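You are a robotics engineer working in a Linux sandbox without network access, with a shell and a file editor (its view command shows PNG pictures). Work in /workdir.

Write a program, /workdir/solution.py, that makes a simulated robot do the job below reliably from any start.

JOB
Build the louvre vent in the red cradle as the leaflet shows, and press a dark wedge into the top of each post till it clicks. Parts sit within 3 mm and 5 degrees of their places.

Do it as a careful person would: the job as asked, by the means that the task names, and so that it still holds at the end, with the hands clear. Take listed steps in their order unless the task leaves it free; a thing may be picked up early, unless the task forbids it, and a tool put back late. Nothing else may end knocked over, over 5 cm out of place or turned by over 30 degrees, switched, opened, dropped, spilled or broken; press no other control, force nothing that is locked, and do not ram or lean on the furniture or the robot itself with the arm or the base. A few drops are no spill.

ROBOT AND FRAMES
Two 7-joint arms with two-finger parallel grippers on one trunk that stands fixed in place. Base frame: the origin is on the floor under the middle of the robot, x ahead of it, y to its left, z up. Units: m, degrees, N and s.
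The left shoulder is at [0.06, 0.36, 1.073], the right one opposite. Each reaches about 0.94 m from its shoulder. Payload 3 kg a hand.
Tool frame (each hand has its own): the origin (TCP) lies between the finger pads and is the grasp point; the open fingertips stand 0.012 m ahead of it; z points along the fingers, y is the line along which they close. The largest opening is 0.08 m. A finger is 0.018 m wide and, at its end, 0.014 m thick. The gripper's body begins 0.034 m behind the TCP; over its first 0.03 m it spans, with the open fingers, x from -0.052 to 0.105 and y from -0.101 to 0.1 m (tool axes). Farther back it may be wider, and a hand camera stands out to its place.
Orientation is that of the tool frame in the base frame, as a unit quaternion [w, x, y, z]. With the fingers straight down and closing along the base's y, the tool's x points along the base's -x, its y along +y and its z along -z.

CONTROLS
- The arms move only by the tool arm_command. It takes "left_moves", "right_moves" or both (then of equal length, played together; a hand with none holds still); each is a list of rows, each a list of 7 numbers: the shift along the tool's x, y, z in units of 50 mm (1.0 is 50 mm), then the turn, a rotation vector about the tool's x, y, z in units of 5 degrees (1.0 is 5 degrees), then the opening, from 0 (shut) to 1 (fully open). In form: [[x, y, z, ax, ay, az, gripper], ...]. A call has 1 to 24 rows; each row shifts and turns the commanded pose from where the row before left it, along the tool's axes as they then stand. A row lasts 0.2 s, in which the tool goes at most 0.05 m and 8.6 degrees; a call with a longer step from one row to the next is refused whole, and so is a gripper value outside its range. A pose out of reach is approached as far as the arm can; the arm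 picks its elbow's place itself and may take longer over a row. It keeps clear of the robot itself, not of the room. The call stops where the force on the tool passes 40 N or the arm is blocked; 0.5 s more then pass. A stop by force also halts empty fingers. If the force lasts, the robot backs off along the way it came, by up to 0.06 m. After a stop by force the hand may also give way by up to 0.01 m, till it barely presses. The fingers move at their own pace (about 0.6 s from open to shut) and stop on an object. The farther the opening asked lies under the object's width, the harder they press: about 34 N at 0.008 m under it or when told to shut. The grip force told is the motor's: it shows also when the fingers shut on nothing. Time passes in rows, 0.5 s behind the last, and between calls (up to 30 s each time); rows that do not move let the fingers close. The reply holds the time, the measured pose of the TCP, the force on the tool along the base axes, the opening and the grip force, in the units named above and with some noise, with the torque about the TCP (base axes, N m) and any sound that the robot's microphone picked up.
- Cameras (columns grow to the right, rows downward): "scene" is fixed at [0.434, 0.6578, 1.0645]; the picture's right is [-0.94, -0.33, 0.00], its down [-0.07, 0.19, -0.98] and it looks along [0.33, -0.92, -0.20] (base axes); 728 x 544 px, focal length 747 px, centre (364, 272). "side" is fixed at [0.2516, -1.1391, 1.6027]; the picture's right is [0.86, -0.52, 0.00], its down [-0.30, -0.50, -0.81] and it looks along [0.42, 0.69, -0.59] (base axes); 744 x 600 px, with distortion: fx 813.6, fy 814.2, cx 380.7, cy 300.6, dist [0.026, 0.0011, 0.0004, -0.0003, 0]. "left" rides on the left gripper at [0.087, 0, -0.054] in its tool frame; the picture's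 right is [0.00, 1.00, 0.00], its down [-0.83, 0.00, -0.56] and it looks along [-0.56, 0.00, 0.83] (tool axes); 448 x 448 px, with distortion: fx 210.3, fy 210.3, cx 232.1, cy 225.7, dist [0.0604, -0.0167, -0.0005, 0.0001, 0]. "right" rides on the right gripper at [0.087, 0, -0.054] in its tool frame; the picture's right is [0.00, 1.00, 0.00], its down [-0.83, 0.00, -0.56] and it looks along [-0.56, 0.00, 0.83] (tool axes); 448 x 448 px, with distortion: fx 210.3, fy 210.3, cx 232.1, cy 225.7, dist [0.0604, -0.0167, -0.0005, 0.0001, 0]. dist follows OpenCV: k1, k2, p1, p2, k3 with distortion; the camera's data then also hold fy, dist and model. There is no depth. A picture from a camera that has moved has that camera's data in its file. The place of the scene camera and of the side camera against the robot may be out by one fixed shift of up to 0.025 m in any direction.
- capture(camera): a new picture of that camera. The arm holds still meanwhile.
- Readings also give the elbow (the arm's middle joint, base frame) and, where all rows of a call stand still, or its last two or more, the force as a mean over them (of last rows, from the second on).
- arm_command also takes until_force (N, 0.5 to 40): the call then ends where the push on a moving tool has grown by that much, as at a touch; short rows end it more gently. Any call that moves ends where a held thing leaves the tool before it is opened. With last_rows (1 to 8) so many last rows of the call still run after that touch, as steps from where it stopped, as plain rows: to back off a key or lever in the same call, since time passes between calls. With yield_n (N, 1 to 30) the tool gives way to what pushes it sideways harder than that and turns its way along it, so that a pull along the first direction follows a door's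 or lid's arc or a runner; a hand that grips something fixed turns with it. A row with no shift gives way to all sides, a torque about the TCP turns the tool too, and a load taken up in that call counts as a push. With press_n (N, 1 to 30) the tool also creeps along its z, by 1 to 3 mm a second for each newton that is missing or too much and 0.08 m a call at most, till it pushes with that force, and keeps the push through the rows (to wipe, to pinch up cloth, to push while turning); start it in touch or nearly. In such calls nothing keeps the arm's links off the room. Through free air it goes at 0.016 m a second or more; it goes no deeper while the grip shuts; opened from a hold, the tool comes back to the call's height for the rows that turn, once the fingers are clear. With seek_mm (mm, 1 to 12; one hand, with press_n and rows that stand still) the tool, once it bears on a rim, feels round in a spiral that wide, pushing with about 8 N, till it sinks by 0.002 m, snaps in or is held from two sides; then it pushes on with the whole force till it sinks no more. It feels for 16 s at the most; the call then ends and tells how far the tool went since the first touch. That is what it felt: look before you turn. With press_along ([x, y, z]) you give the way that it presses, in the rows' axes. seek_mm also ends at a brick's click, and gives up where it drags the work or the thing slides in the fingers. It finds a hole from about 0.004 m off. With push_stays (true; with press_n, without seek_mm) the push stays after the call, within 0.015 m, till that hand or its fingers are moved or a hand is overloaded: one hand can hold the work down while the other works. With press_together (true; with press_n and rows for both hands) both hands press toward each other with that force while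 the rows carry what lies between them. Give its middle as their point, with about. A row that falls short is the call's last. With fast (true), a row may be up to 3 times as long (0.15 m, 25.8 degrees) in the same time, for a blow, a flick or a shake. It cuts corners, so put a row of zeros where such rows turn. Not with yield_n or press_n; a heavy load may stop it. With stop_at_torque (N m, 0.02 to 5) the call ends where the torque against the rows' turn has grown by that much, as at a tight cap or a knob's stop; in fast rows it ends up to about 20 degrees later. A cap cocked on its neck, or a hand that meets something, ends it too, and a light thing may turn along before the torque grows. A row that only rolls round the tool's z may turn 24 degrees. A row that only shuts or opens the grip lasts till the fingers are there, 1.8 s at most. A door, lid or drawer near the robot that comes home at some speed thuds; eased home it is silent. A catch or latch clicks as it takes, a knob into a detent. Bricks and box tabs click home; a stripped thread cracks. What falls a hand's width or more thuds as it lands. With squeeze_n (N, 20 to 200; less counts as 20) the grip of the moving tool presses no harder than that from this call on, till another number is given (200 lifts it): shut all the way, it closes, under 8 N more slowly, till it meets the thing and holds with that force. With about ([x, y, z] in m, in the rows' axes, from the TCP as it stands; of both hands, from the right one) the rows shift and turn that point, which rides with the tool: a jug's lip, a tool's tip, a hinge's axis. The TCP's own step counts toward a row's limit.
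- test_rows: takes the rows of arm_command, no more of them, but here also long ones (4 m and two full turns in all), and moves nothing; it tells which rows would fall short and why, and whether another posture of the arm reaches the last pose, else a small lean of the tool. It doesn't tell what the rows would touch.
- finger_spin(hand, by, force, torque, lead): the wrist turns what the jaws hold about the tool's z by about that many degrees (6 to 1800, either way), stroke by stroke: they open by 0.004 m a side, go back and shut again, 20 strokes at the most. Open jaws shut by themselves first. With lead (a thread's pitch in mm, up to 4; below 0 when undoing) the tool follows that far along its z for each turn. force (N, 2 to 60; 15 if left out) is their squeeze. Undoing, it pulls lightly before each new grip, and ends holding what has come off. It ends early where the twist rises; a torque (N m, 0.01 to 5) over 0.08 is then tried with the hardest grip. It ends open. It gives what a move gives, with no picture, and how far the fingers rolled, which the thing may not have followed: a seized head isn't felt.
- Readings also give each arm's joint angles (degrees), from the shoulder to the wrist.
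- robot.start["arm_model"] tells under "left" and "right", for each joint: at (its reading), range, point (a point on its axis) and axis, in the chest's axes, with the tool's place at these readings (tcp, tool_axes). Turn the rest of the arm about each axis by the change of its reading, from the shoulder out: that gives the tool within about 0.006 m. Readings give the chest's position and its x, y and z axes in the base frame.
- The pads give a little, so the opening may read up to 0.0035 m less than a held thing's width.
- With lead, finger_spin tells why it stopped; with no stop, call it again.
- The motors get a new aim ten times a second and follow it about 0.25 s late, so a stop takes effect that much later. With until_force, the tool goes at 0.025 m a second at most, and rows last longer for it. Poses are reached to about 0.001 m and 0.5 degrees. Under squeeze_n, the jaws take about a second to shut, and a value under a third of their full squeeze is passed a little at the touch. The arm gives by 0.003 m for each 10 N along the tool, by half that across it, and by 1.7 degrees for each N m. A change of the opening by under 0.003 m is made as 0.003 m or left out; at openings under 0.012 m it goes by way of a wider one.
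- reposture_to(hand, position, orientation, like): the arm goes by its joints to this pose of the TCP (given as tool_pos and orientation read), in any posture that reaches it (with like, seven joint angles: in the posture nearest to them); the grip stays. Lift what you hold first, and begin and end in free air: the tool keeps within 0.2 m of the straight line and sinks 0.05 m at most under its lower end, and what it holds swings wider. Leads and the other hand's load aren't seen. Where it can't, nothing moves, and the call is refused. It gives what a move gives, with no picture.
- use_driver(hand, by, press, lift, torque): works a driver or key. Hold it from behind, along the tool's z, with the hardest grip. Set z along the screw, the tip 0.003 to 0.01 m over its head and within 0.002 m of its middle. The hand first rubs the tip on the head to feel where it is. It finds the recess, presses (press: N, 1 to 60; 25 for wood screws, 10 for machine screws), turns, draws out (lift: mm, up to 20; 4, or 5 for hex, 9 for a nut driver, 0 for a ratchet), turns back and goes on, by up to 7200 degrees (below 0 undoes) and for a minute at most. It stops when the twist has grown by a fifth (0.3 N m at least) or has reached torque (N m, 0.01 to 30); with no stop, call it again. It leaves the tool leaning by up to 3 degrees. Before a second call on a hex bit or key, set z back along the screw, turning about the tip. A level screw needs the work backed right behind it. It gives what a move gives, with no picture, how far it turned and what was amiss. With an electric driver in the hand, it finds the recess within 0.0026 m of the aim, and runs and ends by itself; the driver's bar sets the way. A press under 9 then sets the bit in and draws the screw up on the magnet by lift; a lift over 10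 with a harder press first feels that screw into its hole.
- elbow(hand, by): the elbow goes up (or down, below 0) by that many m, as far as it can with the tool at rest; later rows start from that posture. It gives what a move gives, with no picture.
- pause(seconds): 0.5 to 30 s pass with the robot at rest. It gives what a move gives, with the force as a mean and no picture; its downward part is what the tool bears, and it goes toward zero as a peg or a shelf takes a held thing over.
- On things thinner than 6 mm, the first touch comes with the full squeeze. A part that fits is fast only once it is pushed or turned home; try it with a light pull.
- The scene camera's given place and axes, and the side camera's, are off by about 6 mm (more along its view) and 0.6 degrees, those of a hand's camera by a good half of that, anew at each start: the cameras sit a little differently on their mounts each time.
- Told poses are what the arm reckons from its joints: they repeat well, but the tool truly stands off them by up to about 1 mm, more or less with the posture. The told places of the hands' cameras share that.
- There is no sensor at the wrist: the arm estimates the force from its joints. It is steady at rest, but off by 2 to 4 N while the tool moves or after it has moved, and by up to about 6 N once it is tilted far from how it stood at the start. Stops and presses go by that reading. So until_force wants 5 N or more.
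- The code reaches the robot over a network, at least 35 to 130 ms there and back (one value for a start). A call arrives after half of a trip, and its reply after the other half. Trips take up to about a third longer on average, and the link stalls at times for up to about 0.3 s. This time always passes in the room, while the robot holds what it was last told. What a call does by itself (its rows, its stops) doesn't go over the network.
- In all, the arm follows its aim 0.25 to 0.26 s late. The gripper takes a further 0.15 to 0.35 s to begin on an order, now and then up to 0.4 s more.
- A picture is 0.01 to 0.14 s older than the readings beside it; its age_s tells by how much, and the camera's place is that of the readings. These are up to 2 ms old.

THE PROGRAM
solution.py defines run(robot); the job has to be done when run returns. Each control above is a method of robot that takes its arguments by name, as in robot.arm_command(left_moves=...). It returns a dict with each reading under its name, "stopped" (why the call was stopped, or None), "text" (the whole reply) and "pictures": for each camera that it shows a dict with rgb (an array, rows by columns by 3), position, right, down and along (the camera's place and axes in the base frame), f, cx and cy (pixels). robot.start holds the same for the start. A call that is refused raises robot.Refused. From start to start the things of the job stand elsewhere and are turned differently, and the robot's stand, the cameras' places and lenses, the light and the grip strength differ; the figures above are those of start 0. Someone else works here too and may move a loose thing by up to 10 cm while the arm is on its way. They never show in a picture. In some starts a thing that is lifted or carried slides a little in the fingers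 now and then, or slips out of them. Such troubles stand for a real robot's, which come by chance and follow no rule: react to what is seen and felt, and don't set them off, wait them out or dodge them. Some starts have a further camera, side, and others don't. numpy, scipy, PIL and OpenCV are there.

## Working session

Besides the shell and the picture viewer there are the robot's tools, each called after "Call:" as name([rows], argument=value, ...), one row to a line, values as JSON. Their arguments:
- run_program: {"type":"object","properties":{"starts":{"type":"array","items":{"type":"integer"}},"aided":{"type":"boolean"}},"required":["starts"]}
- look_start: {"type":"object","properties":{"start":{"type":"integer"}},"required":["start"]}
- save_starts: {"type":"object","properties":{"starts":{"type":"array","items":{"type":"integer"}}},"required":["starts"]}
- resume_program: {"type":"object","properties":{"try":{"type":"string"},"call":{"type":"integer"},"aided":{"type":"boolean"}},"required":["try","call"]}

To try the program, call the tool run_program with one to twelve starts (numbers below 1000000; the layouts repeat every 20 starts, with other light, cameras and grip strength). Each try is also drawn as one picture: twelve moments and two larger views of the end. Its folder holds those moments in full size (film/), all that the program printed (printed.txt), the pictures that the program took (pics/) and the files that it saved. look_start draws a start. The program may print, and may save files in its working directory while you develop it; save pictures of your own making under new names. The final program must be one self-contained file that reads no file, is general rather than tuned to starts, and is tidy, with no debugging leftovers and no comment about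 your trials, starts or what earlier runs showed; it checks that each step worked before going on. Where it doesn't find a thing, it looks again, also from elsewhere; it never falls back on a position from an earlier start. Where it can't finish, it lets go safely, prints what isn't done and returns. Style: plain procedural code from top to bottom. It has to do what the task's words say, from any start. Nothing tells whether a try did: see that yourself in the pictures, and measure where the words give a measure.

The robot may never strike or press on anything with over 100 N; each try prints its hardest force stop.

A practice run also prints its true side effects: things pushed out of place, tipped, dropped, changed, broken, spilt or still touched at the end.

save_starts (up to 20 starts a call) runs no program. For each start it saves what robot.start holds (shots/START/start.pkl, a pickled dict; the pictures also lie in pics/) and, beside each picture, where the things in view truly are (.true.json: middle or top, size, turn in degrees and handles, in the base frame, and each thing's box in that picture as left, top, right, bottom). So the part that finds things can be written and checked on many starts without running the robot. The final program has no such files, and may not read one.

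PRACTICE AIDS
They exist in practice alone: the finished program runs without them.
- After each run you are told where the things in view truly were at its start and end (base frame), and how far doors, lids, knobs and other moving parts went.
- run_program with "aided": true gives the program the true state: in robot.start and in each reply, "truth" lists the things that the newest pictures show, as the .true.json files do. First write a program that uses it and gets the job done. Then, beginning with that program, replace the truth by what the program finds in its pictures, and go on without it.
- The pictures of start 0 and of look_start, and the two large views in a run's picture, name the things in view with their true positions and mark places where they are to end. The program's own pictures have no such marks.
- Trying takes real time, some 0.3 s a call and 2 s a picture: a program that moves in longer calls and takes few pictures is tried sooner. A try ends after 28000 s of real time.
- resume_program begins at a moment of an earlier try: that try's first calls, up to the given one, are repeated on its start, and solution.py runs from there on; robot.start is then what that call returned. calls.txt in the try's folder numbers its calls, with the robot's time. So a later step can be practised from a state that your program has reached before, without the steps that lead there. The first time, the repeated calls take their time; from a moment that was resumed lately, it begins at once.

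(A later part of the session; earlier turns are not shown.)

```bash
cd /workdir; cat src/1_shapes* src/2_vision*
```

```text
"""Build the louvre vent in the red cradle and wedge its posts.

Things are found by fitting their edges to pictures from the hand cameras. Each part is
carried from seat to seat, by way of a free seat or the other hand where one grip won't do.
Poses are 4 x 4 matrices, lengths are in metres and angles in degrees.
"""
import itertools
from operator import itemgetter

import cv2
import numpy as np
from numpy.linalg import inv, norm
from scipy.spatial.transform import Rotation


class Trouble(Exception):
    """A step did not work."""


# ---------------------------------------------------------------- geometry

ZENITH = np.array([0.8, 0, 50])


def frame(shift=(0, 0, 0), turn=(0, 0, 0)):
    """Pose (or poses) from a shift and a rotation vector."""
    shift, turn = np.broadcast_arrays(np.asarray(shift, float), np.asarray(turn, float))
    pose = np.zeros(shift.shape[:-1] + (4, 4))
    pose[..., :3, :3] = Rotation.from_rotvec(np.radians(turn)).as_matrix()
    pose[..., :3, 3] = shift
    pose[..., 3, 3] = 1
    return pose


def at(x=0, y=0, z=0, yaw=0):
    return frame((x, y, z), (0, 0, yaw))


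def turn_of(pose):
    return np.degrees(Rotation.from_matrix(pose[..., :3, :3]).as_rotvec())


def moved(pose, points):
    return points @ pose[:3, :3].T + pose[:3, 3]


def unit(vectors):
    return vectors / (norm(vectors, axis=-1, keepdims=True) + 1e-12)


def dot(a, b):
    return (a * b).sum(-1, keepdims=True)


def aimed(point, direction):
    """A pose at the point with its z along the direction."""
    pose = frame(point)
    pose[:3, :3] = Rotation.align_vectors([direction], [(0, 0, 1)])[0].as_matrix()
    return pose


def block(length, width, bottom, top, x=0, y=0):
    """A block is the matrix that maps the cube from -1 to 1 onto it."""
    return at(x, y, (bottom + top) / 2) @ np.diag([length / 2, width / 2, (top - bottom) / 2, 1])


def heights(blocks):
    """Lowest and highest z of each block."""
    half = abs(blocks[..., 2, :3]).sum(-1)
    return blocks[..., 2, 3] - half, blocks[..., 2, 3] + half


def clearance(bodies, obstacles):
    """Least gap between each body (a set of blocks) and the obstacles; below 0 they overlap."""
    least = np.full(len(bodies), 0.05)
    own, other = bodies[:, :, None], obstacles[None, None]
    spans = abs(own[..., :3, :3]).sum(-1) + abs(other[..., :3, :3]).sum(-1)
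    body, i, j = np.nonzero((abs(own[..., :3, 3] - other[..., :3, 3]) < spans + 0.05).all(-1))
    a, b = bodies[body, i], obstacles[j]
    sides = np.concatenate([a[:, :3, :3], b[:, :3, :3]], 2)
    edges = unit(sides.transpose(0, 2, 1))
    crossed = np.cross(edges[:, :3, None], edges[:, None, 3:]).reshape(-1, 9, 3)
    axes = unit(np.concatenate([edges, crossed + 1e-6], 1))
    apart = abs(axes @ (a - b)[:, :3, 3:])[..., 0] - abs(axes @ sides).sum(-1)
    np.minimum.at(least, body, apart.max(1))
    return least


def hidden(eye, points, blocks):
    """Which points lie behind a block, seen from the eye."""
    size = norm(blocks[:, :3, :3], axis=1)
    axes = blocks[:, :3, :3] / size[:, None]
    start = (eye - blocks[:, None, :3, 3]) @ axes
    ray = (points - eye) @ axes + 1e-12
    a, b = (-size[:, None] + 0.0003 - start) / ray, (size[:, None] - 0.0003 - start) / ray
    enter, leave = np.minimum(a, b).max(2), np.maximum(a, b).min(2)
    return ((enter < leave) & (enter < 1) & (leave > 0)).any(0)


def borne(places, levels, blocks):
    """At which places (x, y) a block reaches higher than the level."""
    return hidden(ZENITH, np.c_[places, np.broadcast_to(levels, len(places))], blocks)


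# ---------------------------------------------------------------- the things of the job
# Each shape has its origin in the middle of its foot, with x along a rail.

CORNERS = np.array([[1, 1], [-1, 1], [-1, -1], [1, -1]]) / 2


def ring(length, width, z, pose=np.eye(4)):
    corners = moved(pose, np.c_[CORNERS * (length, width), [z] * 4])
    return [(corners[i], corners[i - 1]) for i in range(4)]


def uprights(length, width, bottom, top):
    return [((x, y, bottom), (x, y, top)) for x, y in CORNERS * (length, width)]


def cage(length, width, bottom, top):
    return ring(length, width, bottom) + ring(length, width, top) + uprights(length, width, bottom, top)


def marks_of(edges):
    """Closely spaced marks on the edges, and the run of edge that each stands for."""
    marks, runs = [], []
    for a, b in np.array(edges, float):
        count = max(1, round(norm(b - a) / 0.002))
        marks += [a + (b - a) * (i + 0.5) / count for i in range(count)]
        runs += [(b - a) / count] * count
    return np.array(marks), np.array(runs)


def shape(edges, blocks, colours):
    """Marks on the edges, blocks for the bulk, and coloured spots on the blocks' faces."""
    marks, runs = marks_of(edges)
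    spots, tints = [], []
    for body, colour in zip(blocks, colours):
        cells = np.clip(norm(body[:3, :3], axis=0) // 0.0025, 1, 6)
        for axis, side in itertools.product(range(3), (-1, 1)):
            grid = [[side] if k == axis else (np.arange(n) * 2 + 1) / n - 1 for k, n in enumerate(cells)]
            face = moved(body, np.array(list(itertools.product(*grid))))
            spots += list(face)
            tints += [list(COLOURS).index(colour)] * len(face)
    return {'marks': marks, 'runs': runs, 'blocks': np.array(blocks),
            'spots': np.array(spots), 'tints': np.array(tints)}


# Log red/green, log blue/green and log brightness, each less that of the bench's green; then their spreads.
COLOURS = {
    'red': ((1.00, 0.10, -0.20), (0.16, 0.07, 0.40)),
    'white': ((0.24, 0.12, 0.25), (0.06, 0.05, 0.40)),
    'grey': ((0.20, 0.16, -0.30), (0.05, 0.04, 0.40)),
    'walnut': ((0.51, -0.03, -0.80), (0.08, 0.06, 0.33)),
    'brown': ((0.52, -0.05, -0.70), (0.08, 0.08, 0.62)),
    'beech': ((0.50, -0.05, -0.10), (0.06, 0.05, 0.38)),
    'pale': ((0.38, -0.08, -0.10), (0.05, 0.05, 0.40)),
}

PITCH = 0.034
SLOTS = [at(PITCH * i, yaw=45) for i in range(-2, 3)]
MORTISES = [at(-0.113), at(0.113)]
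RACK_SLOTS = [at(0.044 * i, 0.04, yaw=45) for i in range(-2, 3)]
RACK_MORTISES = [at(-0.09, -0.04), at(0.09, -0.04)]
RACK_NOTCHES = [at(-0.025, -0.04), at(0.025, -0.04)]
LEAN = frame(turn=(-27, 0, 0))


def holes(length, width, z, poses):
    return [edge for pose in poses for edge in ring(length, width, z, pose)]


SHAPES = {
    'cradle': shape(
        cage(0.31, 0.12, 0, 0.02) + ring(0.308, 0.084, 0.03) + ring(0.308, 0.084, 0.02)[1::2]
        + ring(0.272, 0.045, 0.02),
        [block(0.31, 0.12, 0, 0.02)] + [block(0.308, 0.0185, 0.02, 0.0295, y=y) for y in (-0.0327, 0.0327)]
        + [block(0.017, 0.047, 0.02, 0.0295, x=x) for x in (-0.1455, 0.1455)],
        ['white'] + ['red'] * 4),
    'rack': shape(
        ring(0.236, 0.136, 0.029) + uprights(0.236, 0.136, 0.009, 0.029) + ring(0.24, 0.14, 0)
        + holes(0.0412, 0.007, 0.0285, RACK_SLOTS) + holes(0.0148, 0.0227, 0.0285, RACK_MORTISES)
        + holes(0.0052, 0.021, 0.0285, RACK_NOTCHES),
        [block(0.236, 0.136, 0, 0.0285)], ['grey']),
    'bottom rail': shape(
        cage(0.27, 0.044, 0, 0.026) + holes(0.04, 0.0061, 0.0247, SLOTS) + holes(0.0144, 0.0218, 0.0247, MORTISES),
        [block(0.27, 0.044, 0, 0.0247)], ['walnut']),
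    'top rail': shape(
        cage(0.27, 0.044, 0, 0.02) + holes(0.0406, 0.0066, 0.02, SLOTS) + holes(0.0144, 0.0224, 0.02, MORTISES),
        [block(0.27, 0.044, 0, 0.02)], ['beech']),
    'slat': shape(cage(0.04, 0.006, 0.0004, 0.1096), [block(0.04, 0.006, 0, 0.11)], ['pale']),
    'post': shape(
        cage(0.026, 0.044, 0.017, 0.097) + ring(0.0132, 0.0212, 0.0004) + uprights(0.014, 0.022, 0, 0.017)
        + ring(0.0132, 0.0212, 0.1206)[::2] + uprights(0.014, 0.022, 0.097, 0.121)
        + uprights(0.0044, 0.022, 0.107, 0.121),
        [block(0.026, 0.044, 0.017, 0.097), block(0.014, 0.022, 0, 0.12)], ['beech', 'beech']),
    'wedge': shape(
        ring(0.0066, 0.02, 0.032) + ring(0.0024, 0.02, 0)
        + [((x * 0.0024, y * 0.02, 0), (x * 0.0066, y * 0.02, 0.032)) for x, y in CORNERS],
        [block(0.0026, 0.02, 0, 0.016), block(0.0046, 0.02, 0.016, 0.032)], ['brown', 'brown']),
    'leaflet': shape(
        np.delete(ring(0.42, 0.18, 0, LEAN @ at(z=0.09) @ frame(turn=(90, 0, 0))), 1, 0),
        [LEAN @ block(0.42, 0.002, 0, 0.18, y=0.001), LEAN @ block(0.42, 0.002, 0.18, 0.297, y=0.001)], ['white']),
}

# For a holder and a kind of part: the seats, and how deep the part goes in.
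SEATS = {
    ('cradle', 'bottom rail'): ([at(z=0.02)], 0.010),
    ('bottom rail', 'slat'): ([at(z=0.010) @ hole for hole in SLOTS], 0.016),
    ('bottom rail', 'post'): ([at(z=0.009) @ hole for hole in MORTISES], 0.017),
    ('bottom rail', 'top rail'): ([at(z=0.106)], 0.024),
    ('top rail', 'wedge'): ([at(z=0.010) @ hole for hole in MORTISES], 0.014),
    ('rack', 'slat'): ([at(z=0.009) @ hole for hole in RACK_SLOTS], 0.020),
    ('rack', 'post'): ([at(z=0.012) @ hole for hole in RACK_MORTISES], 0.017),
    ('rack', 'wedge'): ([at(z=0.017) @ hole for hole in RACK_NOTCHES], 0.012),
}

# The ways in which a small part can lie loose or lean; all else stands as it is drawn.
RESTS = {'post': [(0, 90, 0), (90, 0, 0), (0, 0, 0), (0, 55, 0), (55, 0, 0), (0, 20, 0), (20, 0, 0)],
         'slat': [(90, 0, 0), (0, 90, 0), (65, 0, 0), (40, 0, 0), (15, 0, 0), (0, 55, 0), (0, 20, 0),
                  (87.75, -23.5, 23.5), (80.9, -46.7, 46.7)],
         'wedge': [(0, 86.3, 0), (0, 0, 0), (0, 180, 0), (90, 0, 0), (0, 45, 0)]}
END_OVER_END = {part: frame((0, 0, length), (0, 180, 0))
                for part, length in (('slat', 0.11), ('post', 0.114), ('wedge', 0.032))}
LEVELS = (0, 0, 0.02, 0.0295, 0.0295, 0.046, 0.146)  # heights over the bench on which a loose part can come to rest
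FIXTURES = ('cradle', 'rack', 'leaflet')  # these stand level on the bench

# Both fingers in the tool frame, for each opening in millimetres, and the rest of the hand.
FINGER = np.array([block(0.018, 0.014, -0.0065, 0.012, y=0.007), block(0.022, 0.022, -0.036, -0.023, y=0.015),
                   frame((0, 0.0175, -0.0145), (32, 0, 0)) @ block(0.02, 0.008, -0.012, 0.012)])
FINGERS = [np.concatenate([at(yaw=yaw) @ at(y=opening / 2000) @ FINGER for yaw in (0, 180)]) for opening in range(84)]
HAND_BLOCKS = np.array([
    block(0.05, 0.206, -0.06, -0.035), block(0.064, 0.206, -0.13, -0.06),
    block(0.028, 0.06, -0.10, -0.06, x=-0.042), block(0.12, 0.12, -0.27, -0.12),
    block(0.05, 0.02, -0.11, -0.06, x=0.055), block(0.048, 0.04, -0.088, -0.042, x=0.094)])
WRIST = block(0.17, 0.17, -0.27, -0.108)  # with all that stands out from it

# The outlines of the black pads as a hand's camera sees them, with the fingers fully open.
PAD_EDGES = np.array([
    ((9.4, 41.0, 9.2), (9.4, 48.3, 9.2)), ((9.4, 48.8, -4.0), (9.4, 48.8, 8.2)), ((9.4, 53.6, -4.0), (9.4, 53.6, 8.2)),
    ((8.4, 48.8, -5.0), (-8.6, 48.5, -5.0)), ((-9.6, 41.5, -5.0), (-9.6, 48.3, -5.0))]) / 1000


# ---------------------------------------------------------------- where things are

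where = {}  # name: (holder or None, pose in the holder's frame); the hands are holders too
hands = {}  # name: its last readings and its camera's calibration
bench = {'top': 0.74, 'doubt': 0.003}
lost = set()  # things that have to be looked for
end_for_end = {}  # stray posts and wedges: the evidence so far that their top is where it is thought to be
setbacks = []  # (hand, tool pose) where a grip or an insertion failed
misfits = []  # the part of each insertion that failed
sounds = []  # all that the microphone has heard
clicked = set()  # wedges that were pressed home


def kind(name):
    return name.rstrip(' 12345')


def pose_of(name):
    holder, pose = where[name]
    return pose if holder is None else pose_of(holder) @ pose


def root_of(name):
    holder = where[name][0]
    return name if holder is None else root_of(holder)


def family(name):
    """The thing and all that it holds."""
    return [name] + [member for other in where if where[other][0] == name for member in family(other)]


def known(but=()):
    return [name for name in where if name not in but and root_of(name) not in lost]


def put(name, holder, pose):
    where[name] = holder, pose if holder is None else inv(pose_of(holder)) @ pose


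def middle_of(name):
    """The thing's own axes, set in the middle of its bulk."""
    return pose_of(name) @ frame(SHAPES[kind(name)]['marks'].mean(0))


def blocks_of(names):
    blocks = [pose_of(name) @ SHAPES[kind(name)]['blocks'] for name in names if name not in hands]
    return np.concatenate(blocks + [np.zeros((0, 4, 4))])


def fixed_things(but=()):
    return [name for name in known(but) if root_of(name) not in hands]


def obstacles(but=()):
    return np.concatenate([blocks_of(fixed_things(but)), [block(1.2, 2.4, 0, bench['top'], x=1.1)]])


def hand_blocks(hand):
    return pose_of(hand) @ np.concatenate([FINGERS[max(0, round(hands[hand]['opening'] * 1000))], HAND_BLOCKS])


# ---------------------------------------------------------------- fitting shapes to pictures

DIRECTIONS = 12
GAMMA = 2.2
dice = np.random.default_rng(0)


def develop(picture, hand):
    """Undistort a picture and map, for each edge direction, the distance to the nearest such edge."""
    lens = np.array([[picture['f'], 0, picture['cx'] - 0.5],
                     [0, picture.get('fy', picture['f']), picture['cy'] - 0.5], [0, 0, 1]])
    size = picture['rgb'].shape[1::-1]
    maps = cv2.initUndistortRectifyMap(lens, np.array(picture.get('dist', [0.0] * 5)), None, lens, size, cv2.CV_32FC1)
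    rgb = cv2.remap(picture['rgb'].astype(np.float32), *maps, cv2.INTER_CUBIC, borderMode=cv2.BORDER_REPLICATE)
    valid = (maps[0] > 3) & (maps[0] < size[0] - 4) & (maps[1] > 3) & (maps[1] < size[1] - 4)
    rgb = np.maximum(rgb, 0)
    tone = 130 * np.log(cv2.GaussianBlur(rgb, (0, 0), 0.7) + 40)
    dx, dy = cv2.Sobel(tone, cv2.CV_32F, 1, 0), cv2.Sobel(tone, cv2.CV_32F, 0, 1)
    strength = np.sqrt((dx * dx + dy * dy).mean(2))
    angle = 0.5 * np.arctan2(2 * (dx * dy).sum(2), (dx * dx - dy * dy).sum(2))
    faint = max(12.0, 2.4 * float(np.median(strength)))
    ridges = cv2.Canny(np.int16(strength * np.cos(angle)), np.int16(strength * np.sin(angle)),
                       0.8 * faint, 1.2 * faint, L2gradient=True) > 0
    distance = np.full((DIRECTIONS, size[1], size[0]), 99, np.float32)
    for k in range(DIRECTIONS):
        alike = ridges & valid & (np.cos(2 * angle - 2 * np.pi * k / DIRECTIONS) > 0.8)
        distance[k][valid] = cv2.distanceTransform(np.uint8(~alike), cv2.DIST_L2, 3)[valid]
    level = np.log(cv2.GaussianBlur(rgb, (0, 0), 1.0) + 4)
    tint = np.dstack([level[..., 0] - level[..., 1], level[..., 2] - level[..., 1], level.mean(2)])
    camera = frame(picture['position'])
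    camera[:3, :3] = Rotation.from_matrix(np.c_[picture['right'], picture['down'], picture['along']]).as_matrix()
    camera = camera @ hands[hand]['mount']
    hands[hand]['eye'] = inv(pose_of(hand)) @ camera
    return {'hand': hand, 'camera': camera, 'lens': lens, 'valid': valid, 'faint': faint, 'distance': distance,
< truncated lines 340-373 >
...         'tints': np.concatenate([s['tints'] for _, s in parts]),
            'blocks': blocks_of(names), 'others': blocks_of(known(names))}


def screens_for(view, model, shift):
    return np.concatenate([shift @ model['blocks'], model['others'], view['screens']])


def outline(view, model, shift):
    """The visible marks of the shifted model, their normals in the picture and their lengths in pixels."""
    marks, runs = moved(shift, model['marks']), model['runs'] @ shift[:3, :3].T
    seen = in_sight(view, marks, screens_for(view, model, shift))
    along = (pixels(view, marks[seen] + runs[seen]) - pixels(view, marks[seen])).T
    return marks[seen], unit(along[:, ::-1] * (1, -1)), np.minimum(norm(along, axis=1), 4)


def direction_of(normals):
    return np.round(np.arctan2(normals[..., 1], normals[..., 0]) * DIRECTIONS / np.pi).astype(int) % DIRECTIONS


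def likeness(tint, colour):
    """From 0 to 1, how much tints look like the colour (or colours) with this number."""
    middle, spread = np.array(list(COLOURS.values()))[colour].swapaxes(0, -2)
    return np.exp(-0.5 * (((tint - middle) / spread) ** 2).sum(-1) / 2)


def edge_support(view, model, shift):
    """The share of the visible edges that the picture bears out; their length in pixels, and that across the rest."""
    marks, normals, lengths = outline(view, model, shift)
    borne = lengths * (view['distance'][(direction_of(normals), *cells(view, pixels(view, marks)))] < 1.2)
    return borne.sum() / (lengths.sum() + 10), lengths.sum(), np.linalg.eigvalsh(normals.T * borne @ normals)[0]


def colour_support(view, model, shift):
    spots = moved(shift, model['spots'])
    seen = in_sight(view, spots, screens_for(view, model, shift))
    alike = likeness(view['tint'][cells(view, pixels(view, spots[seen]))], model['tints'][seen])
    return ((alike > 0.3).sum() + 0.5) / (len(alike) + 1)


def shifts(pivot, spread, steps):
    """Motions about the pivot; a step of 1 is the spread along or about that axis of the pivot."""
    amounts = steps * spread
    return pivot @ frame(amounts[..., :3], amounts[..., 3:]) @ inv(pivot)


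def slopes(view, marks, normals, pivot, spread):
    """How far each mark moves across its edge, in pixels, for a step of 1 in each of the six ways."""
    change = pixels(view, marks, shifts(pivot, spread, np.eye(6) * 0.01)) - pixels(view, marks)
    return (change * normals.T).sum(1).T * 100


def search(view, model, pivot, spread):
    """Coarse to fine random search, along many lines at once, for the steps that fit the edges best."""
    steps = dice.normal(size=(3000, 1, 6)) * dice.uniform(0.5, 1.3, (3000, 1, 1))
    best, reach = np.zeros(6), None
    while reach is None or reach > 0.7:
        shift = shifts(pivot, spread, best)
        marks, normals, lengths = outline(view, model, shift)
        if lengths.sum() < 10:
            break
        some = np.searchsorted(np.cumsum(lengths), (np.arange(160) + 0.5) * lengths.sum() / 160)
        marks, normals = moved(inv(shift), marks[some]), normals[some]
        slope = slopes(view, marks, normals, pivot, spread)
        stiffness = slope.T @ slope / len(slope)
        if reach is None:
            reach = 1.2
            while np.linalg.det(np.eye(6) + stiffness / reach ** 2) > 60 ** 2:
                reach *= 1.2
        steps[-1, 0] = 0
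        spots = pixels(view, marks, shifts(pivot, spread, steps.reshape(-1, 6)))
        off = view['distance'][(direction_of(normals), *cells(view, spots))]
        score = (1 / (1 + (off / reach) ** 2)).mean(1).reshape(len(steps), -1) - 0.003 * (steps ** 2).sum(2)
        lines = np.argsort(-score.max(1))[:min(128, max(8, len(steps) // 2))]
        good = steps[lines, score.argmax(1)[lines]]
        best, reach = good[0], reach * 0.65
        jitter = dice.normal(size=(len(good), 1600 // len(good), 6))
        jitter[:, -1] = 0
        steps = good[:, None] + jitter @ np.linalg.cholesky(inv(4 * np.eye(6) + stiffness / reach ** 2)).T
    return best


def polish(view, model, pivot, spread, steps):
    """Robust least squares on the edges found within a few pixels, to a fraction of a pixel."""
    for reach in (3.0, 2.0, 1.5):
        marks, normals, lengths = outline(view, model, shifts(pivot, spread, steps))
        if lengths.sum() < 10:
            break
        across = np.arange(-reach - 1, reach + 1.1, 0.5)
        line = pixels(view, marks).T[:, None] + across[:, None] * normals[:, None]
        profile = np.mean([cv2.remap(view['light'], np.float32(line + k * normals[:, None, ::-1] * (1, -1)), None,
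                                     cv2.INTER_CUBIC, borderMode=cv2.BORDER_REPLICATE) for k in (-1, 0, 1)], 0)
        grey = (np.maximum(profile, 1) ** (1 / GAMMA)).mean(1, keepdims=True)
        rise = (profile[:, 2:] - profile[:, :-2]) / grey ** (GAMMA - 1) / (grey + 40)
        rise = norm(rise, axis=2) * 273 / view['faint']
        before, peak, after = rise[:, :-2], rise[:, 1:-1], rise[:, 2:]
        appeal = np.sqrt(peak) * (peak >= before) * (peak > after) * np.exp(-0.5 * (across[2:-2] / reach) ** 2)
        i = np.arange(len(marks)), appeal.argmax(1)
        off = across[2:-2][i[1]] + 0.25 * (before - after)[i] / np.minimum((before - 2 * peak + after)[i], -1e-6)
        trust = lengths / (4 + lengths.sum() / 100) * np.clip(peak[i] / 2 - 0.3, 0, 1) * (appeal[i] > 0)
        slope, change = slopes(view, marks, normals, pivot, spread), np.zeros(6)
        for _ in range(6):
            weight = trust / (1 + ((slope @ change - off) / (0.45 * reach)) ** 2) ** 2
            change = np.linalg.solve(slope.T * weight @ slope + np.eye(6), slope.T * weight @ off - steps)
        steps = steps + change
    return steps


def fit(view, model, pivot, spread):
    """The motion that lays the model on the picture."""
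    spread = np.array(spread, float)
    return shifts(pivot, spread, polish(view, model, pivot, spread, search(view, model, pivot, spread)))


def calibrate(view):
    """Correct the camera's place on the hand by the open fingers, and learn how it shows the bench's green."""
    hand, tool, nothing = view['hand'], pose_of(view['hand']), np.zeros((0, 4, 4))
    marks, runs = marks_of(np.concatenate([PAD_EDGES, PAD_EDGES * (1, -1, 1)]))
    pads = {'marks': moved(tool, marks), 'runs': runs @ tool[:3, :3].T, 'blocks': nothing, 'others': nothing}
    bare = dict(view, screens=nothing)
    fits = [fit(bare, pads, view['camera'], (0.003, 0.003, 0.005, 0.2, 0.2, 0.3)) for _ in range(3)]
    share, shift = max(((edge_support(bare, pads, shift)[0], shift) for shift in fits), key=itemgetter(0))
    if share < 0.7:
        return False
    tints = view['tint'][view['valid']]
    redness = np.maximum(tints[:, 0], tints[:, 1] - 0.1)
    green = np.median(tints[redness < np.percentile(redness, 20)], axis=0)
    hands[hand]['mount'] = hands[hand]['mount'] @ inv(view['camera']) @ inv(shift) @ view['camera']
    hands[hand]['green'] = hands[hand]['green'] + green
    view['camera'], view['tint'] = inv(shift) @ view['camera'], view['tint'] - green
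    return True


def on_bench(points):
    return (abs(points[..., 0] - 0.79) < 0.35) & (abs(points[..., 1]) < 0.74)


def novelty(view, name):
    """For each pixel 1, or less where it shows a known thing that can be taken for this one."""
    doubles = known([*family(name), 'cradle', 'rack'])
    (rows, columns), eye = np.indices(view['valid'].shape)[:, 2::4, 2::4], view['camera'][:3, 3]
    covered = hidden(eye, eye + 2 * rays_through(view, rows.ravel(), columns.ravel()), blocks_of(doubles))
    return cv2.resize(np.where(covered, 0.3, 1).reshape(rows.shape), view['valid'].shape[::-1])


def guesses(view, alike, name, rest, centre, radius, angle):
    """A few scored poses of a thing that rests in this way, from where its colours show and from its upper edges."""
    where[name] = None, frame(turn=rest)
    where[name] = None, at(z=bench['top'] - heights(blocks_of([name]))[0].min()) @ pose_of(name)
    model, eye = model_of(family(name)), view['camera'][:3, 3]

    def uppermost(points, count):
        covered = hidden(ZENITH, points - (0, 0, 0.002), model['blocks'] @ np.diag([1.05, 1.05, 1.05, 1]))
        return dice.choice(np.nonzero(covered & ~hidden(ZENITH, points, model['blocks']))[0], count)

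    some, few = uppermost(model['spots'], 50), uppermost(model['marks'], 70)
    spots, tints, marks, runs = model['spots'][some], model['tints'][some], model['marks'][few], model['runs'][few]
    colour = (np.bincount(tints, minlength=len(COLOURS)) ** 2 / (alike.sum((1, 2)) + 1000)).argmax()
    seeds = dice.choice(alike[0].size, 200000, p=unit(alike[colour].ravel() + 1e-9) ** 2)
    rays = rays_through(view, *np.unravel_index(seeds, alike[0].shape))
    anchors = spots[dice.choice(np.nonzero(tints == colour)[0], len(seeds))]
    levels = dice.choice([0] if name in FIXTURES else LEVELS, (len(seeds), 1))
    points = eye + rays * (anchors[:, 2:] + levels - eye[2]) / np.minimum(rays[:, 2:], -1e-3)
    keep = np.nonzero(on_bench(points) & (norm(points[:, :2] - centre[:2, 3], axis=1) < radius + 0.15))[0][:40000]
    keep = keep[borne(points[keep, :2], bench['top'] + levels[keep, 0] - 0.004, obstacles(family(name)))][:16000]
    keep = keep[~hidden(eye, points[keep], np.concatenate([model['others'], view['screens']]))]
    if len(keep) < 10:
        return []
    poses = frame(points[keep], dice.uniform(-angle, angle, (len(keep), 1)) * (0, 0, 1)) @ frame(-anchors[keep])
    size = norm(marks[:, :2], axis=1).max()
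    for reach in (4.0, 2.5, 1.5):
        spot = pixels(view, marks, poses)
        along = pixels(view, marks + runs, poses) - spot
        normals = np.stack([along[:, 1], -along[:, 0]], -1)
        off = view['distance'][(direction_of(normals), *cells(view, spot))]
        match = np.log(0.1 + alike[(tints, *cells(view, pixels(view, spots, poses)))]).mean(1)
        score = (1 / (1 + (off / reach) ** 2)).mean(1) * np.exp(match)
        score *= norm((poses @ pose_of(name) - centre)[:, :2, 3], axis=1) < radius
        good, order, ends = [], np.argsort(-score), poses[:, :2] @ [[0, size], [0, 0], [0, 0], [1, 1]]
        while len(order) and len(good) < reach ** 2 * 4:
            good.append(order[0])
            order = order[norm(ends[order] - ends[order[0]], axis=1).sum(1) > 0.3 * size]
        nudge = dice.normal(size=(60, 3)) * reach * 0.0012
        nudge[0] = 0
        best = poses[good]
        poses = (best[:, None] @ frame(nudge * (1, 1, 0), nudge * (0, 0, 60 / size))).reshape(-1, 4, 4)
    return [(worth * 0.9 ** i, best[i] @ pose_of(name)) for i, worth in enumerate(score[good]) if worth > 0]


def shown(name):
    """The things whose edges tell where this one is: what stands on the bench is known by its load too."""
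    return family(name) if where[name][0] is None else [name]


def merit(view, name):
    """How well the picture bears out a thing: near 1 is sure, under 0.5 is doubtful."""
    model = model_of(shown(name))
    share, length, _ = edge_support(view, model, np.eye(4))
    return share * min(1, 0.4 + colour_support(view, model, np.eye(4))) * length / (length + 10)


def sight(view, name):
    """The share of a thing that lies in the picture and is not hidden by other things."""
    model = model_of(shown(name))
    return in_sight(view, model['marks'], np.concatenate([model['others'], view['screens']])).mean()


def line_of_sight(view, name):
    middle = middle_of(name)[:3, 3]
    return aimed(middle, middle - view['camera'][:3, 3])


def settle(view, name, pivot, spread):
    """Fit a thing to the picture, but not a small part into what it rests on; tell the merit of the fit."""
    put(name, where[name][0], fit(view, model_of(shown(name)), pivot, spread) @ pose_of(name))
    if where[name][0] is None and kind(name) in RESTS:
        nearer = frame(np.arange(13)[:, None] * -0.001 * line_of_sight(view, name)[:3, 2])
        free = clearance(nearer[:, None] @ blocks_of([name]), obstacles(family(name))) > -0.0007
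        where[name] = None, nearer[free.argmax()] @ pose_of(name)
    return merit(view, name)


def best_fit(view, name, pivots, spreads):
    """Fit with each of the spreads, about one pivot or one for each; a later one has to fit clearly better."""
    start, best = where[name], (-1, None)
    for rank, (pivot, spread) in enumerate(zip(np.broadcast_to(pivots, (len(spreads), 4, 4)), spreads)):
        where[name] = start
        if best[0] + 0.05 * rank < 1:
            worth = settle(view, name, pivot, spread)
            if worth > best[0] + 0.05 * rank:
                best = worth, where[name]
    where[name] = best[1]
    return best[0]


def fit_loose(view, name, sighting):
    """Fit a small loose part: as level and as high as it is thought to lie, then freely along a line of sight."""
    pivots = [at(*middle_of(name)[:3, 3])] + [line_of_sight(sighting, name)] * 2
    return best_fit(view, name, pivots, [(0.004, 0.004, 0.0007, 0.7, 0.7, 4), (0.004, 0.004, 0.01, 5, 5, 4),
                                         (0.006, 0.006, 0.03, 15, 15, 6)])


def discover(view, name, near=None):
    """The best fit of a loose thing, anywhere or near (a pose, a radius, an angle): its merit and its pose."""
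    start, best, novel = where[name], (0, pose_of(name)), novelty(view, name)
    alike = np.array([likeness(view['tint'], colour) * view['valid'] * novel for colour in range(len(COLOURS))])
    centre, radius, angle = near or (at(x=0.8), 0.9, 180)
    rests = [turn_of(centre)] if angle < 180 else RESTS.get(kind(name), [(0, 0, 0)])
    poses = [guess for rest in rests for guess in guesses(view, alike, name, rest, centre, radius, angle)]
    poses = [pose for _, pose in sorted(poses, key=lambda guess: -guess[0])[:8 + len(rests)]]
    while poses:
        where[name] = None, poses.pop(0)
        if name in FIXTURES:
            worth = best_fit(view, name, middle_of(name), [(0.005, 0.005, bench['doubt'], 0.3, 0.3, 2),
                                                           (0.015, 0.015, bench['doubt'], 0.3, 0.3, 6)])
        elif kind(name) in RESTS:
            worth = fit_loose(view, name, view)
        else:
            worth = best_fit(view, name, line_of_sight(view, name), [(0.004, 0.004, 0.012, 5, 5, 4),
                                                                     (0.005, 0.005, 0.03, 15, 15, 6)])
        model = model_of(shown(name))
        worth *= min(1, edge_support(view, model, np.eye(4))[2] / 6)
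        worth *= 0.75 + 0.25 * novel[cells(view, pixels(view, model['spots']))].mean()
        gap = clearance(blocks_of([name])[None], obstacles([*family(name), 'leaflet']))[0]
        if worth > best[0] and on_bench(middle_of(name)[:3, 3]) and gap > -0.008:
            if 'rail' in name and worth > max(best[0] + 0.05, 0.4):
                poses += [pose_of(name) @ at(x) for x in (-PITCH, PITCH)]
            best = worth, pose_of(name)
    where[name] = start
    return best
```

```bash
cd /workdir; sed -n 34,75p src/2_vision.py; cat src/3_plan.py
```

```text
    camera = camera @ hands[hand]['mount']
    hands[hand]['eye'] = inv(pose_of(hand)) @ camera
    return {'hand': hand, 'camera': camera, 'lens': lens, 'valid': valid, 'faint': faint, 'distance': distance,
            'light': cv2.GaussianBlur(rgb ** GAMMA, (0, 0), 0.6), 'tint': tint - hands[hand]['green'],
            'screens': np.concatenate([hand_blocks(h)[:8 if h == hand else None] for h in hands])}


def pixels(view, points, poses=np.eye(4)):
    """Columns and rows of points, for one or many poses of them."""
    matrix = view['lens'] @ (inv(view['camera']) @ poses)[..., :3, :]
    spot = matrix @ np.c_[points, np.ones(len(points))].T
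    return spot[..., :2, :] / np.maximum(spot[..., 2:, :], 0.002)


def cells(view, spot):
    rows, columns = view['valid'].shape
    return (np.clip(spot[..., 1, :] + 0.5, 0, rows - 1).astype(int),
            np.clip(spot[..., 0, :] + 0.5, 0, columns - 1).astype(int))


def rays_through(view, rows, columns):
    return np.c_[columns, rows, np.ones(len(rows))] @ (view['camera'][:3, :3] @ inv(view['lens'])).T


def in_sight(view, points, screens):
    seen = view['valid'][cells(view, pixels(view, points))]
    seen[seen] = ~hidden(view['camera'][:3, 3], points[seen], screens)
    return seen


def model_of(names):
    """The shapes of these things as one, in the base frame, with all that can hide it."""
    parts = [(pose_of(name), SHAPES[kind(name)]) for name in names]
    return {'marks': np.concatenate([moved(pose, s['marks']) for pose, s in parts]),
            'runs': np.concatenate([s['runs'] @ pose[:3, :3].T for pose, s in parts]),
            'spots': np.concatenate([moved(pose, s['spots']) for pose, s in parts]),
            'tints': np.concatenate([s['tints'] for _, s in parts]),
            'blocks': blocks_of(names), 'others': blocks_of(known(names))}


def screens_for(view, model, shift):
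    return np.concatenate([shift @ model['blocks'], model['others'], view['screens']])


# ---------------------------------------------------------------- choosing grips and routes

DOWN = np.diag([-1.0, 1, -1, 1])
FULL_STRETCH = 0.712  # from the shoulder to the wrist
SYMMETRY = np.array([at(), at(yaw=180)])
PRECARIOUS = 40  # the cost of standing a part on the bench between two grips
BENCH_SPOTS = [at(x, y) for x in (0.64, 0.57, 0.70, 0.76, 0.82) for y in (0, 0.05, -0.05, 0.1, -0.1)]


def grips(yaw, width, points, leans, cost):
    """Grips as (tool pose in the part's frame, width, cost). A lean below 0 lowers the hand's camera."""
    return [(at(*point) @ at(yaw=yaw + flip) @ DOWN @ frame(turn=(0, lean, 0)), width,
             cost + (point[0] / 0.04) ** 2 + (lean / (20 if lean > 0 else 28)) ** 2)
            for point in points for flip in (0, 180) for lean in leans]


def side_grips(yaw, width, places, leans):
    """Grips across a part, with the fingertips just short of its middle plane."""
    return [(at(z=z, yaw=yaw + flip) @ DOWN @ frame(turn=(0, lean, 0))
             @ at(z=-0.013 - 0.009 * abs(np.tan(np.radians(lean - 90)))),
             width, 2 * (lean > 0) + ((abs(lean) - 90) / 20) ** 2 + ((z - places[0]) / 0.025) ** 2)
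            for z in places for flip in (0, 180) for lean in leans]


LEANS = (-44, -36, -28, -20, -12, 0, 12, 20, 28, 36)
ALONG_RAIL = (-0.06, -0.04, -0.02, 0, 0.02, 0.04, 0.06)

# Grips from above, with which a part can be seated.
GRIPS = {
    'bottom rail': grips(0, 0.044, [(x, 0, 0.026) for x in ALONG_RAIL], (-8, 0), 0)
    + grips(0, 0.044, [(x, 0, 0.029) for x in ALONG_RAIL], (15, 30, 40), 0),
    'top rail': grips(0, 0.044, [(x, 0, 0.018) for x in ALONG_RAIL], (-8, 0), 0)
    + grips(0, 0.044, [(x, 0, 0.021) for x in ALONG_RAIL], (0, 15, 30, 40), 0.5),
    'slat': grips(90, 0.04, [(0, 0, 0.104)], LEANS, 0) + grips(0, 0.006, [(0, 0, 0.105)], LEANS, 0.5),
    'post': grips(0, 0.044, [(0, 0, 0.094)], LEANS, 0) + grips(0, 0.022, [(0, 0, 0.115)], LEANS, 0.5)
    + grips(90, 0.014, [(0, 0, 0.115)], LEANS, 0.7),
    'wedge': grips(0, 0.02, [(0, 0, 0.032)], LEANS + (44, 52), 0) + grips(90, 0.0066, [(0, 0, 0.032)], LEANS, 25),
}

# Grips on the side of a part that lies flat; it is then held upright for the other hand to take.
SIDE_LEANS = (-45, -60, -75, -90, -105, -120, 75, 90, 105, 120, 135)
SIDE_GRIPS = {
    'slat': side_grips(90, 0.04, (0.045, 0.06, 0.025, 0.008), SIDE_LEANS)
    + side_grips(0, 0.006, (0.045, 0.06, 0.025, 0.008), SIDE_LEANS),
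    'post': side_grips(0, 0.044, (0.05, 0.03), SIDE_LEANS) + side_grips(90, 0.026, (0.05, 0.03), SIDE_LEANS),
    'wedge': side_grips(0, 0.02, (0.008,), SIDE_LEANS[2:]) + side_grips(90, 0.0045, (0.008,), SIDE_LEANS[2:]),
}


def posture(hand, tools):
    """With the elbow up: the arm's stretch, the bend of its wrist and the roll of its last joint."""
    z = tools[..., :3, 2]
    line = tools[..., :3, 3] - 0.207 * z - hands[hand]['shoulder']
    forearm = line
    for _ in range(3):
        offset = unit(forearm - z * dot(forearm, z))
        stretch = norm(line - 0.088 * offset, axis=-1, keepdims=True)
        ahead = unit(line - 0.088 * offset)
        droop = np.arccos(np.clip((stretch ** 2 + 0.0476) / (0.7856 * stretch), -1, 1)) + 0.211
        forearm = ahead * np.cos(droop) - unit((0, 0, 1) - ahead * ahead[..., 2:]) * np.sin(droop)
    roll = np.degrees(np.arctan2(dot(offset, tools[..., :3, 1]), -dot(offset, tools[..., :3, 0])))
    roll = ((-roll if hand == 'left' else roll) + 225) % 360 - 225
    return stretch[..., 0], np.degrees(np.arccos(np.clip(dot(forearm, z), -1, 1)))[..., 0], roll[..., 0]


def strain(hand, tools):
    """The cost of holding the tool in these poses; infinite where the arm can't."""
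    stretch, bend, roll = posture(hand, tools)
    cost = (np.maximum(stretch - 0.69, 0) / 0.02) ** 2 + (np.maximum(35 - bend, 0) / 15) ** 2 + 0.3 * (roll / 180) ** 2
    cost += (np.maximum(abs(roll + 45) - 135, 0) / 12) ** 2
    able = (stretch < FULL_STRETCH) & (stretch > 0.3) & (bend > 12) & (bend < 150) & (abs(roll + 45) < 157)
    return np.where(able, cost, np.inf)


def sky(but=()):
    """The height above which a hand and its load pass over everything except the leaflet."""
    return heights(blocks_of(fixed_things([*but, 'leaflet'])))[1].max(initial=bench['top'] + 0.13) + 0.018


def rate(hand, name, part, choices, around):
    """For a part in this pose: the cost of each grip, and how wide the fingers can open there."""
    tools = part @ np.array([grip[0] for grip in choices])
    rise = max(0, sky([name]) - heights(part @ SHAPES[kind(name)]['blocks'])[0].min())
    cost = np.maximum(strain(hand, tools), strain(hand, at(z=rise) @ tools)) + [grip[2] for grip in choices]
    cost[tools[:, 2, 2] > -0.6] = np.inf
    for pose in [pose for failed, pose in setbacks if failed == hand]:
        cost += 8 * ((norm((tools - pose)[:, :3, 3], axis=1) < 0.015) & (norm(turn_of(inv(pose) @ tools), axis=1) < 10))
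    openings = np.zeros(len(tools))
    able = np.nonzero(np.isfinite(cost))[0]
    if len(able):
        spares = np.array([0.011, 0.006, 0.003])
        wide = np.array([choices[i][1] for i in able])[:, None] + 2 * spares
        fingers = np.array([tools[i] @ FINGERS[round(opening * 1000)] for i, row in zip(able, wide) for opening in row])
        tight = crowding(clearance(fingers, around), 0.002).reshape(-1, 3) + 0.002 / spares
        cost[able] += tight.min(1) + crowding(clearance(tools[able, None] @ HAND_BLOCKS, around) - 0.002, 0.005)
        openings[able] = np.minimum(wide[np.arange(len(able)), tight.argmin(1)], 0.08)
    return cost, openings


def crowding(gap, scale):
    return np.where(gap > 0.0003, scale / np.maximum(gap, 0.0003), np.inf)


def seat_pose(seat, name):
    """A seat is a holder and the number of its hole, or 'bench' and the number of a spot to stand on."""
    holder, number = seat
    if holder == 'bench':
        return at(z=bench['top']) @ BENCH_SPOTS[number]
    return pose_of(holder) @ SEATS[kind(holder), kind(name)][0][number]


def occupant(seat, name):
    """The part of this one's kind that sits in the seat, if any."""
    for other in family(seat[0]):
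        if kind(other) == kind(name) and norm(pose_of(other)[:2, 3] - seat_pose(seat, name)[:2, 3]) < 0.012:
            return other


def free_seats(name):
    holders = [holder for holder in where if (kind(holder), kind(name)) in SEATS and root_of(holder) in FIXTURES]
    seats = [(holder, i) for holder in holders for i in range(len(SEATS[kind(holder), kind(name)][0]))]
    return [seat for seat in seats if occupant(seat, name) is None]


def free_spots(name):
    spots = [('bench', i) for i in range(len(BENCH_SPOTS))]
    bodies = np.array([seat_pose(spot, name) for spot in spots])[:, None] @ SHAPES[kind(name)]['blocks']
    return [spot for spot, gap in zip(spots, clearance(bodies, blocks_of(fixed_things([name])))) if gap > 0.025][:3]


def self_clear(name, choices):
    """Those grips in which the part stays clear of the hand's body."""
    bodies = np.array([grip[0] for grip in choices])[:, None] @ HAND_BLOCKS
    return [grip for grip, gap in zip(choices, clearance(bodies, SHAPES[kind(name)]['blocks'])) if gap > 0.003]


def ways(name, goal):
    """The seats open to a part, the cost from each on to the goal, and the cost through each by hand and grip."""
    choices, around = self_clear(name, GRIPS[kind(name)]), obstacles([name])
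    seats = [goal] + [seat for seat in free_seats(name) if seat != goal] + free_spots(name)
    costs = np.array([[[rate(hand, name, seat_pose(seat, name) @ twin, choices, around)[0] for twin in SYMMETRY]
                       for hand in hands] for seat in seats]).min(2)
    hop = (costs[:, None] + costs[None]).min((2, 3)) + [[PRECARIOUS if seat[0] == 'bench' else 5] for seat in seats]
    togo = np.r_[0, np.full(len(seats) - 1, np.inf)]
    for _ in range(3):
        togo = np.minimum(togo, (hop + togo).min(1))
    return seats, togo, costs + togo[:, None, None]


def offering(hand, grip):
    """The cost and the pose of the tool that holds a part upright, in a side grip, for the other hand to take."""
    height = sky() + max(0.1, -heights(grip @ WRIST)[0] - 0.05)
    tools = np.array([at(0.63, 0, height, yaw) for yaw in range(0, 360, 15)]) @ grip
    cost = strain(hand, tools) + 3 + 3 * tools[:, :2, 2] @ (-0.34, 0.94 * np.sign(hands[hand]['shoulder'][1]))
    return cost.min(), tools[cost.argmin()]


def surroundings(name):
    """All that the fingers must keep clear of when they take a part."""
    giver = where[name][0]
    if giver not in hands:
        return obstacles([name])
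    return np.concatenate([obstacles([name]), hand_blocks(giver), [pose_of(giver) @ WRIST]])


def best_grip(name, goal):
    """The cost of a part's cheapest way to its goal seat, and the hand and the grip that it begins with."""
    choices, around, giver = self_clear(name, GRIPS[kind(name)]), surroundings(name), where[name][0]
    onward, options = ways(name, goal)[2], []
    ends = [np.eye(4)] + [END_OVER_END['slat']] * (kind(name) == 'slat' and giver is None)
    for (h, hand), end in itertools.product(enumerate(hands), ends):
        if hand != giver:
            cost = rate(hand, name, pose_of(name) @ end, choices, around)[0] + onward[:, h].min(0)
            options += [(total, hand, grip, end) for total, grip in zip(cost, choices)]
        if kind(name) in SIDE_GRIPS and giver is None:
            sides = SIDE_GRIPS[kind(name)]
            cost = rate(hand, name, pose_of(name) @ end, sides, around)[0]
            cost += 8 + min(onward[:, 1 - h].min(), PRECARIOUS + onward.min())
            options += [(total + offering(hand, grip[0])[0], hand, grip, end) for total, grip in zip(cost, sides)]
    cost, hand, grip, end = min(options, key=itemgetter(0))
    where[name] = giver, where[name][1] @ end
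    return cost, hand, grip


def best_seat(name, goal):
    """For a part as it is held: the cost of its cheapest way, and that way's first seat, twin pose and opening."""
    hand, held = where[name]
    seats, togo, _ = ways(name, goal)
    grip, options = (inv(held), hands[hand]['width'], 0), []
    for (seat, onward), twin in itertools.product(zip(seats, togo), SYMMETRY):
        cost, opening = rate(hand, name, seat_pose(seat, name) @ twin, [grip], obstacles())
        options.append((cost[0] + onward, seat, twin, opening[0]))
    return min(options, key=itemgetter(0))


def best_push(name):
    """For a loose part that no grip reaches: a hand, and the poses between which it pushes the part into reach."""
    part, body, middle, around = pose_of(name), blocks_of([name]), middle_of(name)[:2, 3], obstacles([name])
    floor, yaw = heights(body)[0].min(), np.degrees(np.arctan2(part[1, 2], part[0, 2]))
    tools = np.array([at(*middle, 0, yaw + turn) @ DOWN @ frame(turn=(0, lean, 0))
                      for turn in range(0, 360, 90) for lean in LEANS])
    tools[:, 2, 3] = floor + 0.003 - heights(tools[:, None] @ FINGERS[0])[0].min(1)
    bulk, best = np.concatenate([FINGERS[0], HAND_BLOCKS]), (np.inf, None)
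    for heading in range(0, 360, 15):
        steps = frame(np.arange(56)[:, None] * 0.005 * at(yaw=yaw + heading)[:3, 0])
        gaps = clearance(at(z=0.004) @ steps[:, None] @ body, around)
        free = (gaps > min(gaps[0] - 0.0005, 0.002)) & borne(middle + steps[:, :2, 3], floor - 0.006, around)
        cost, count = min((rate(hand, name, steps[i] @ part, SIDE_GRIPS[kind(name)], around)[0].min() + 0.15 * i, i)
                          for i in range(0, max(1, np.cumprod(free).sum()), 3) for hand in hands)
        cost += 20 * np.sin(np.radians(2 * heading)) ** 2
        for hand, tool in itertools.product(hands, tools if count and cost < best[0] else ()):
            behind = np.argmax(clearance(inv(steps[:, None]) @ tool @ FINGERS[0], body) > 0.003)
            way = steps[:count + 2] @ inv(steps[behind]) @ tool
            total = cost + max(strain(hand, way).max(), strain(hand, at(z=sky() - floor) @ way[0]))
            if total < best[0]:
                total += crowding(clearance(way[:, None] @ bulk, around).min(), 0.01)
                best = min(best, (total, (hand, way[0], way[-1])), key=itemgetter(0))
    return best[1]
```

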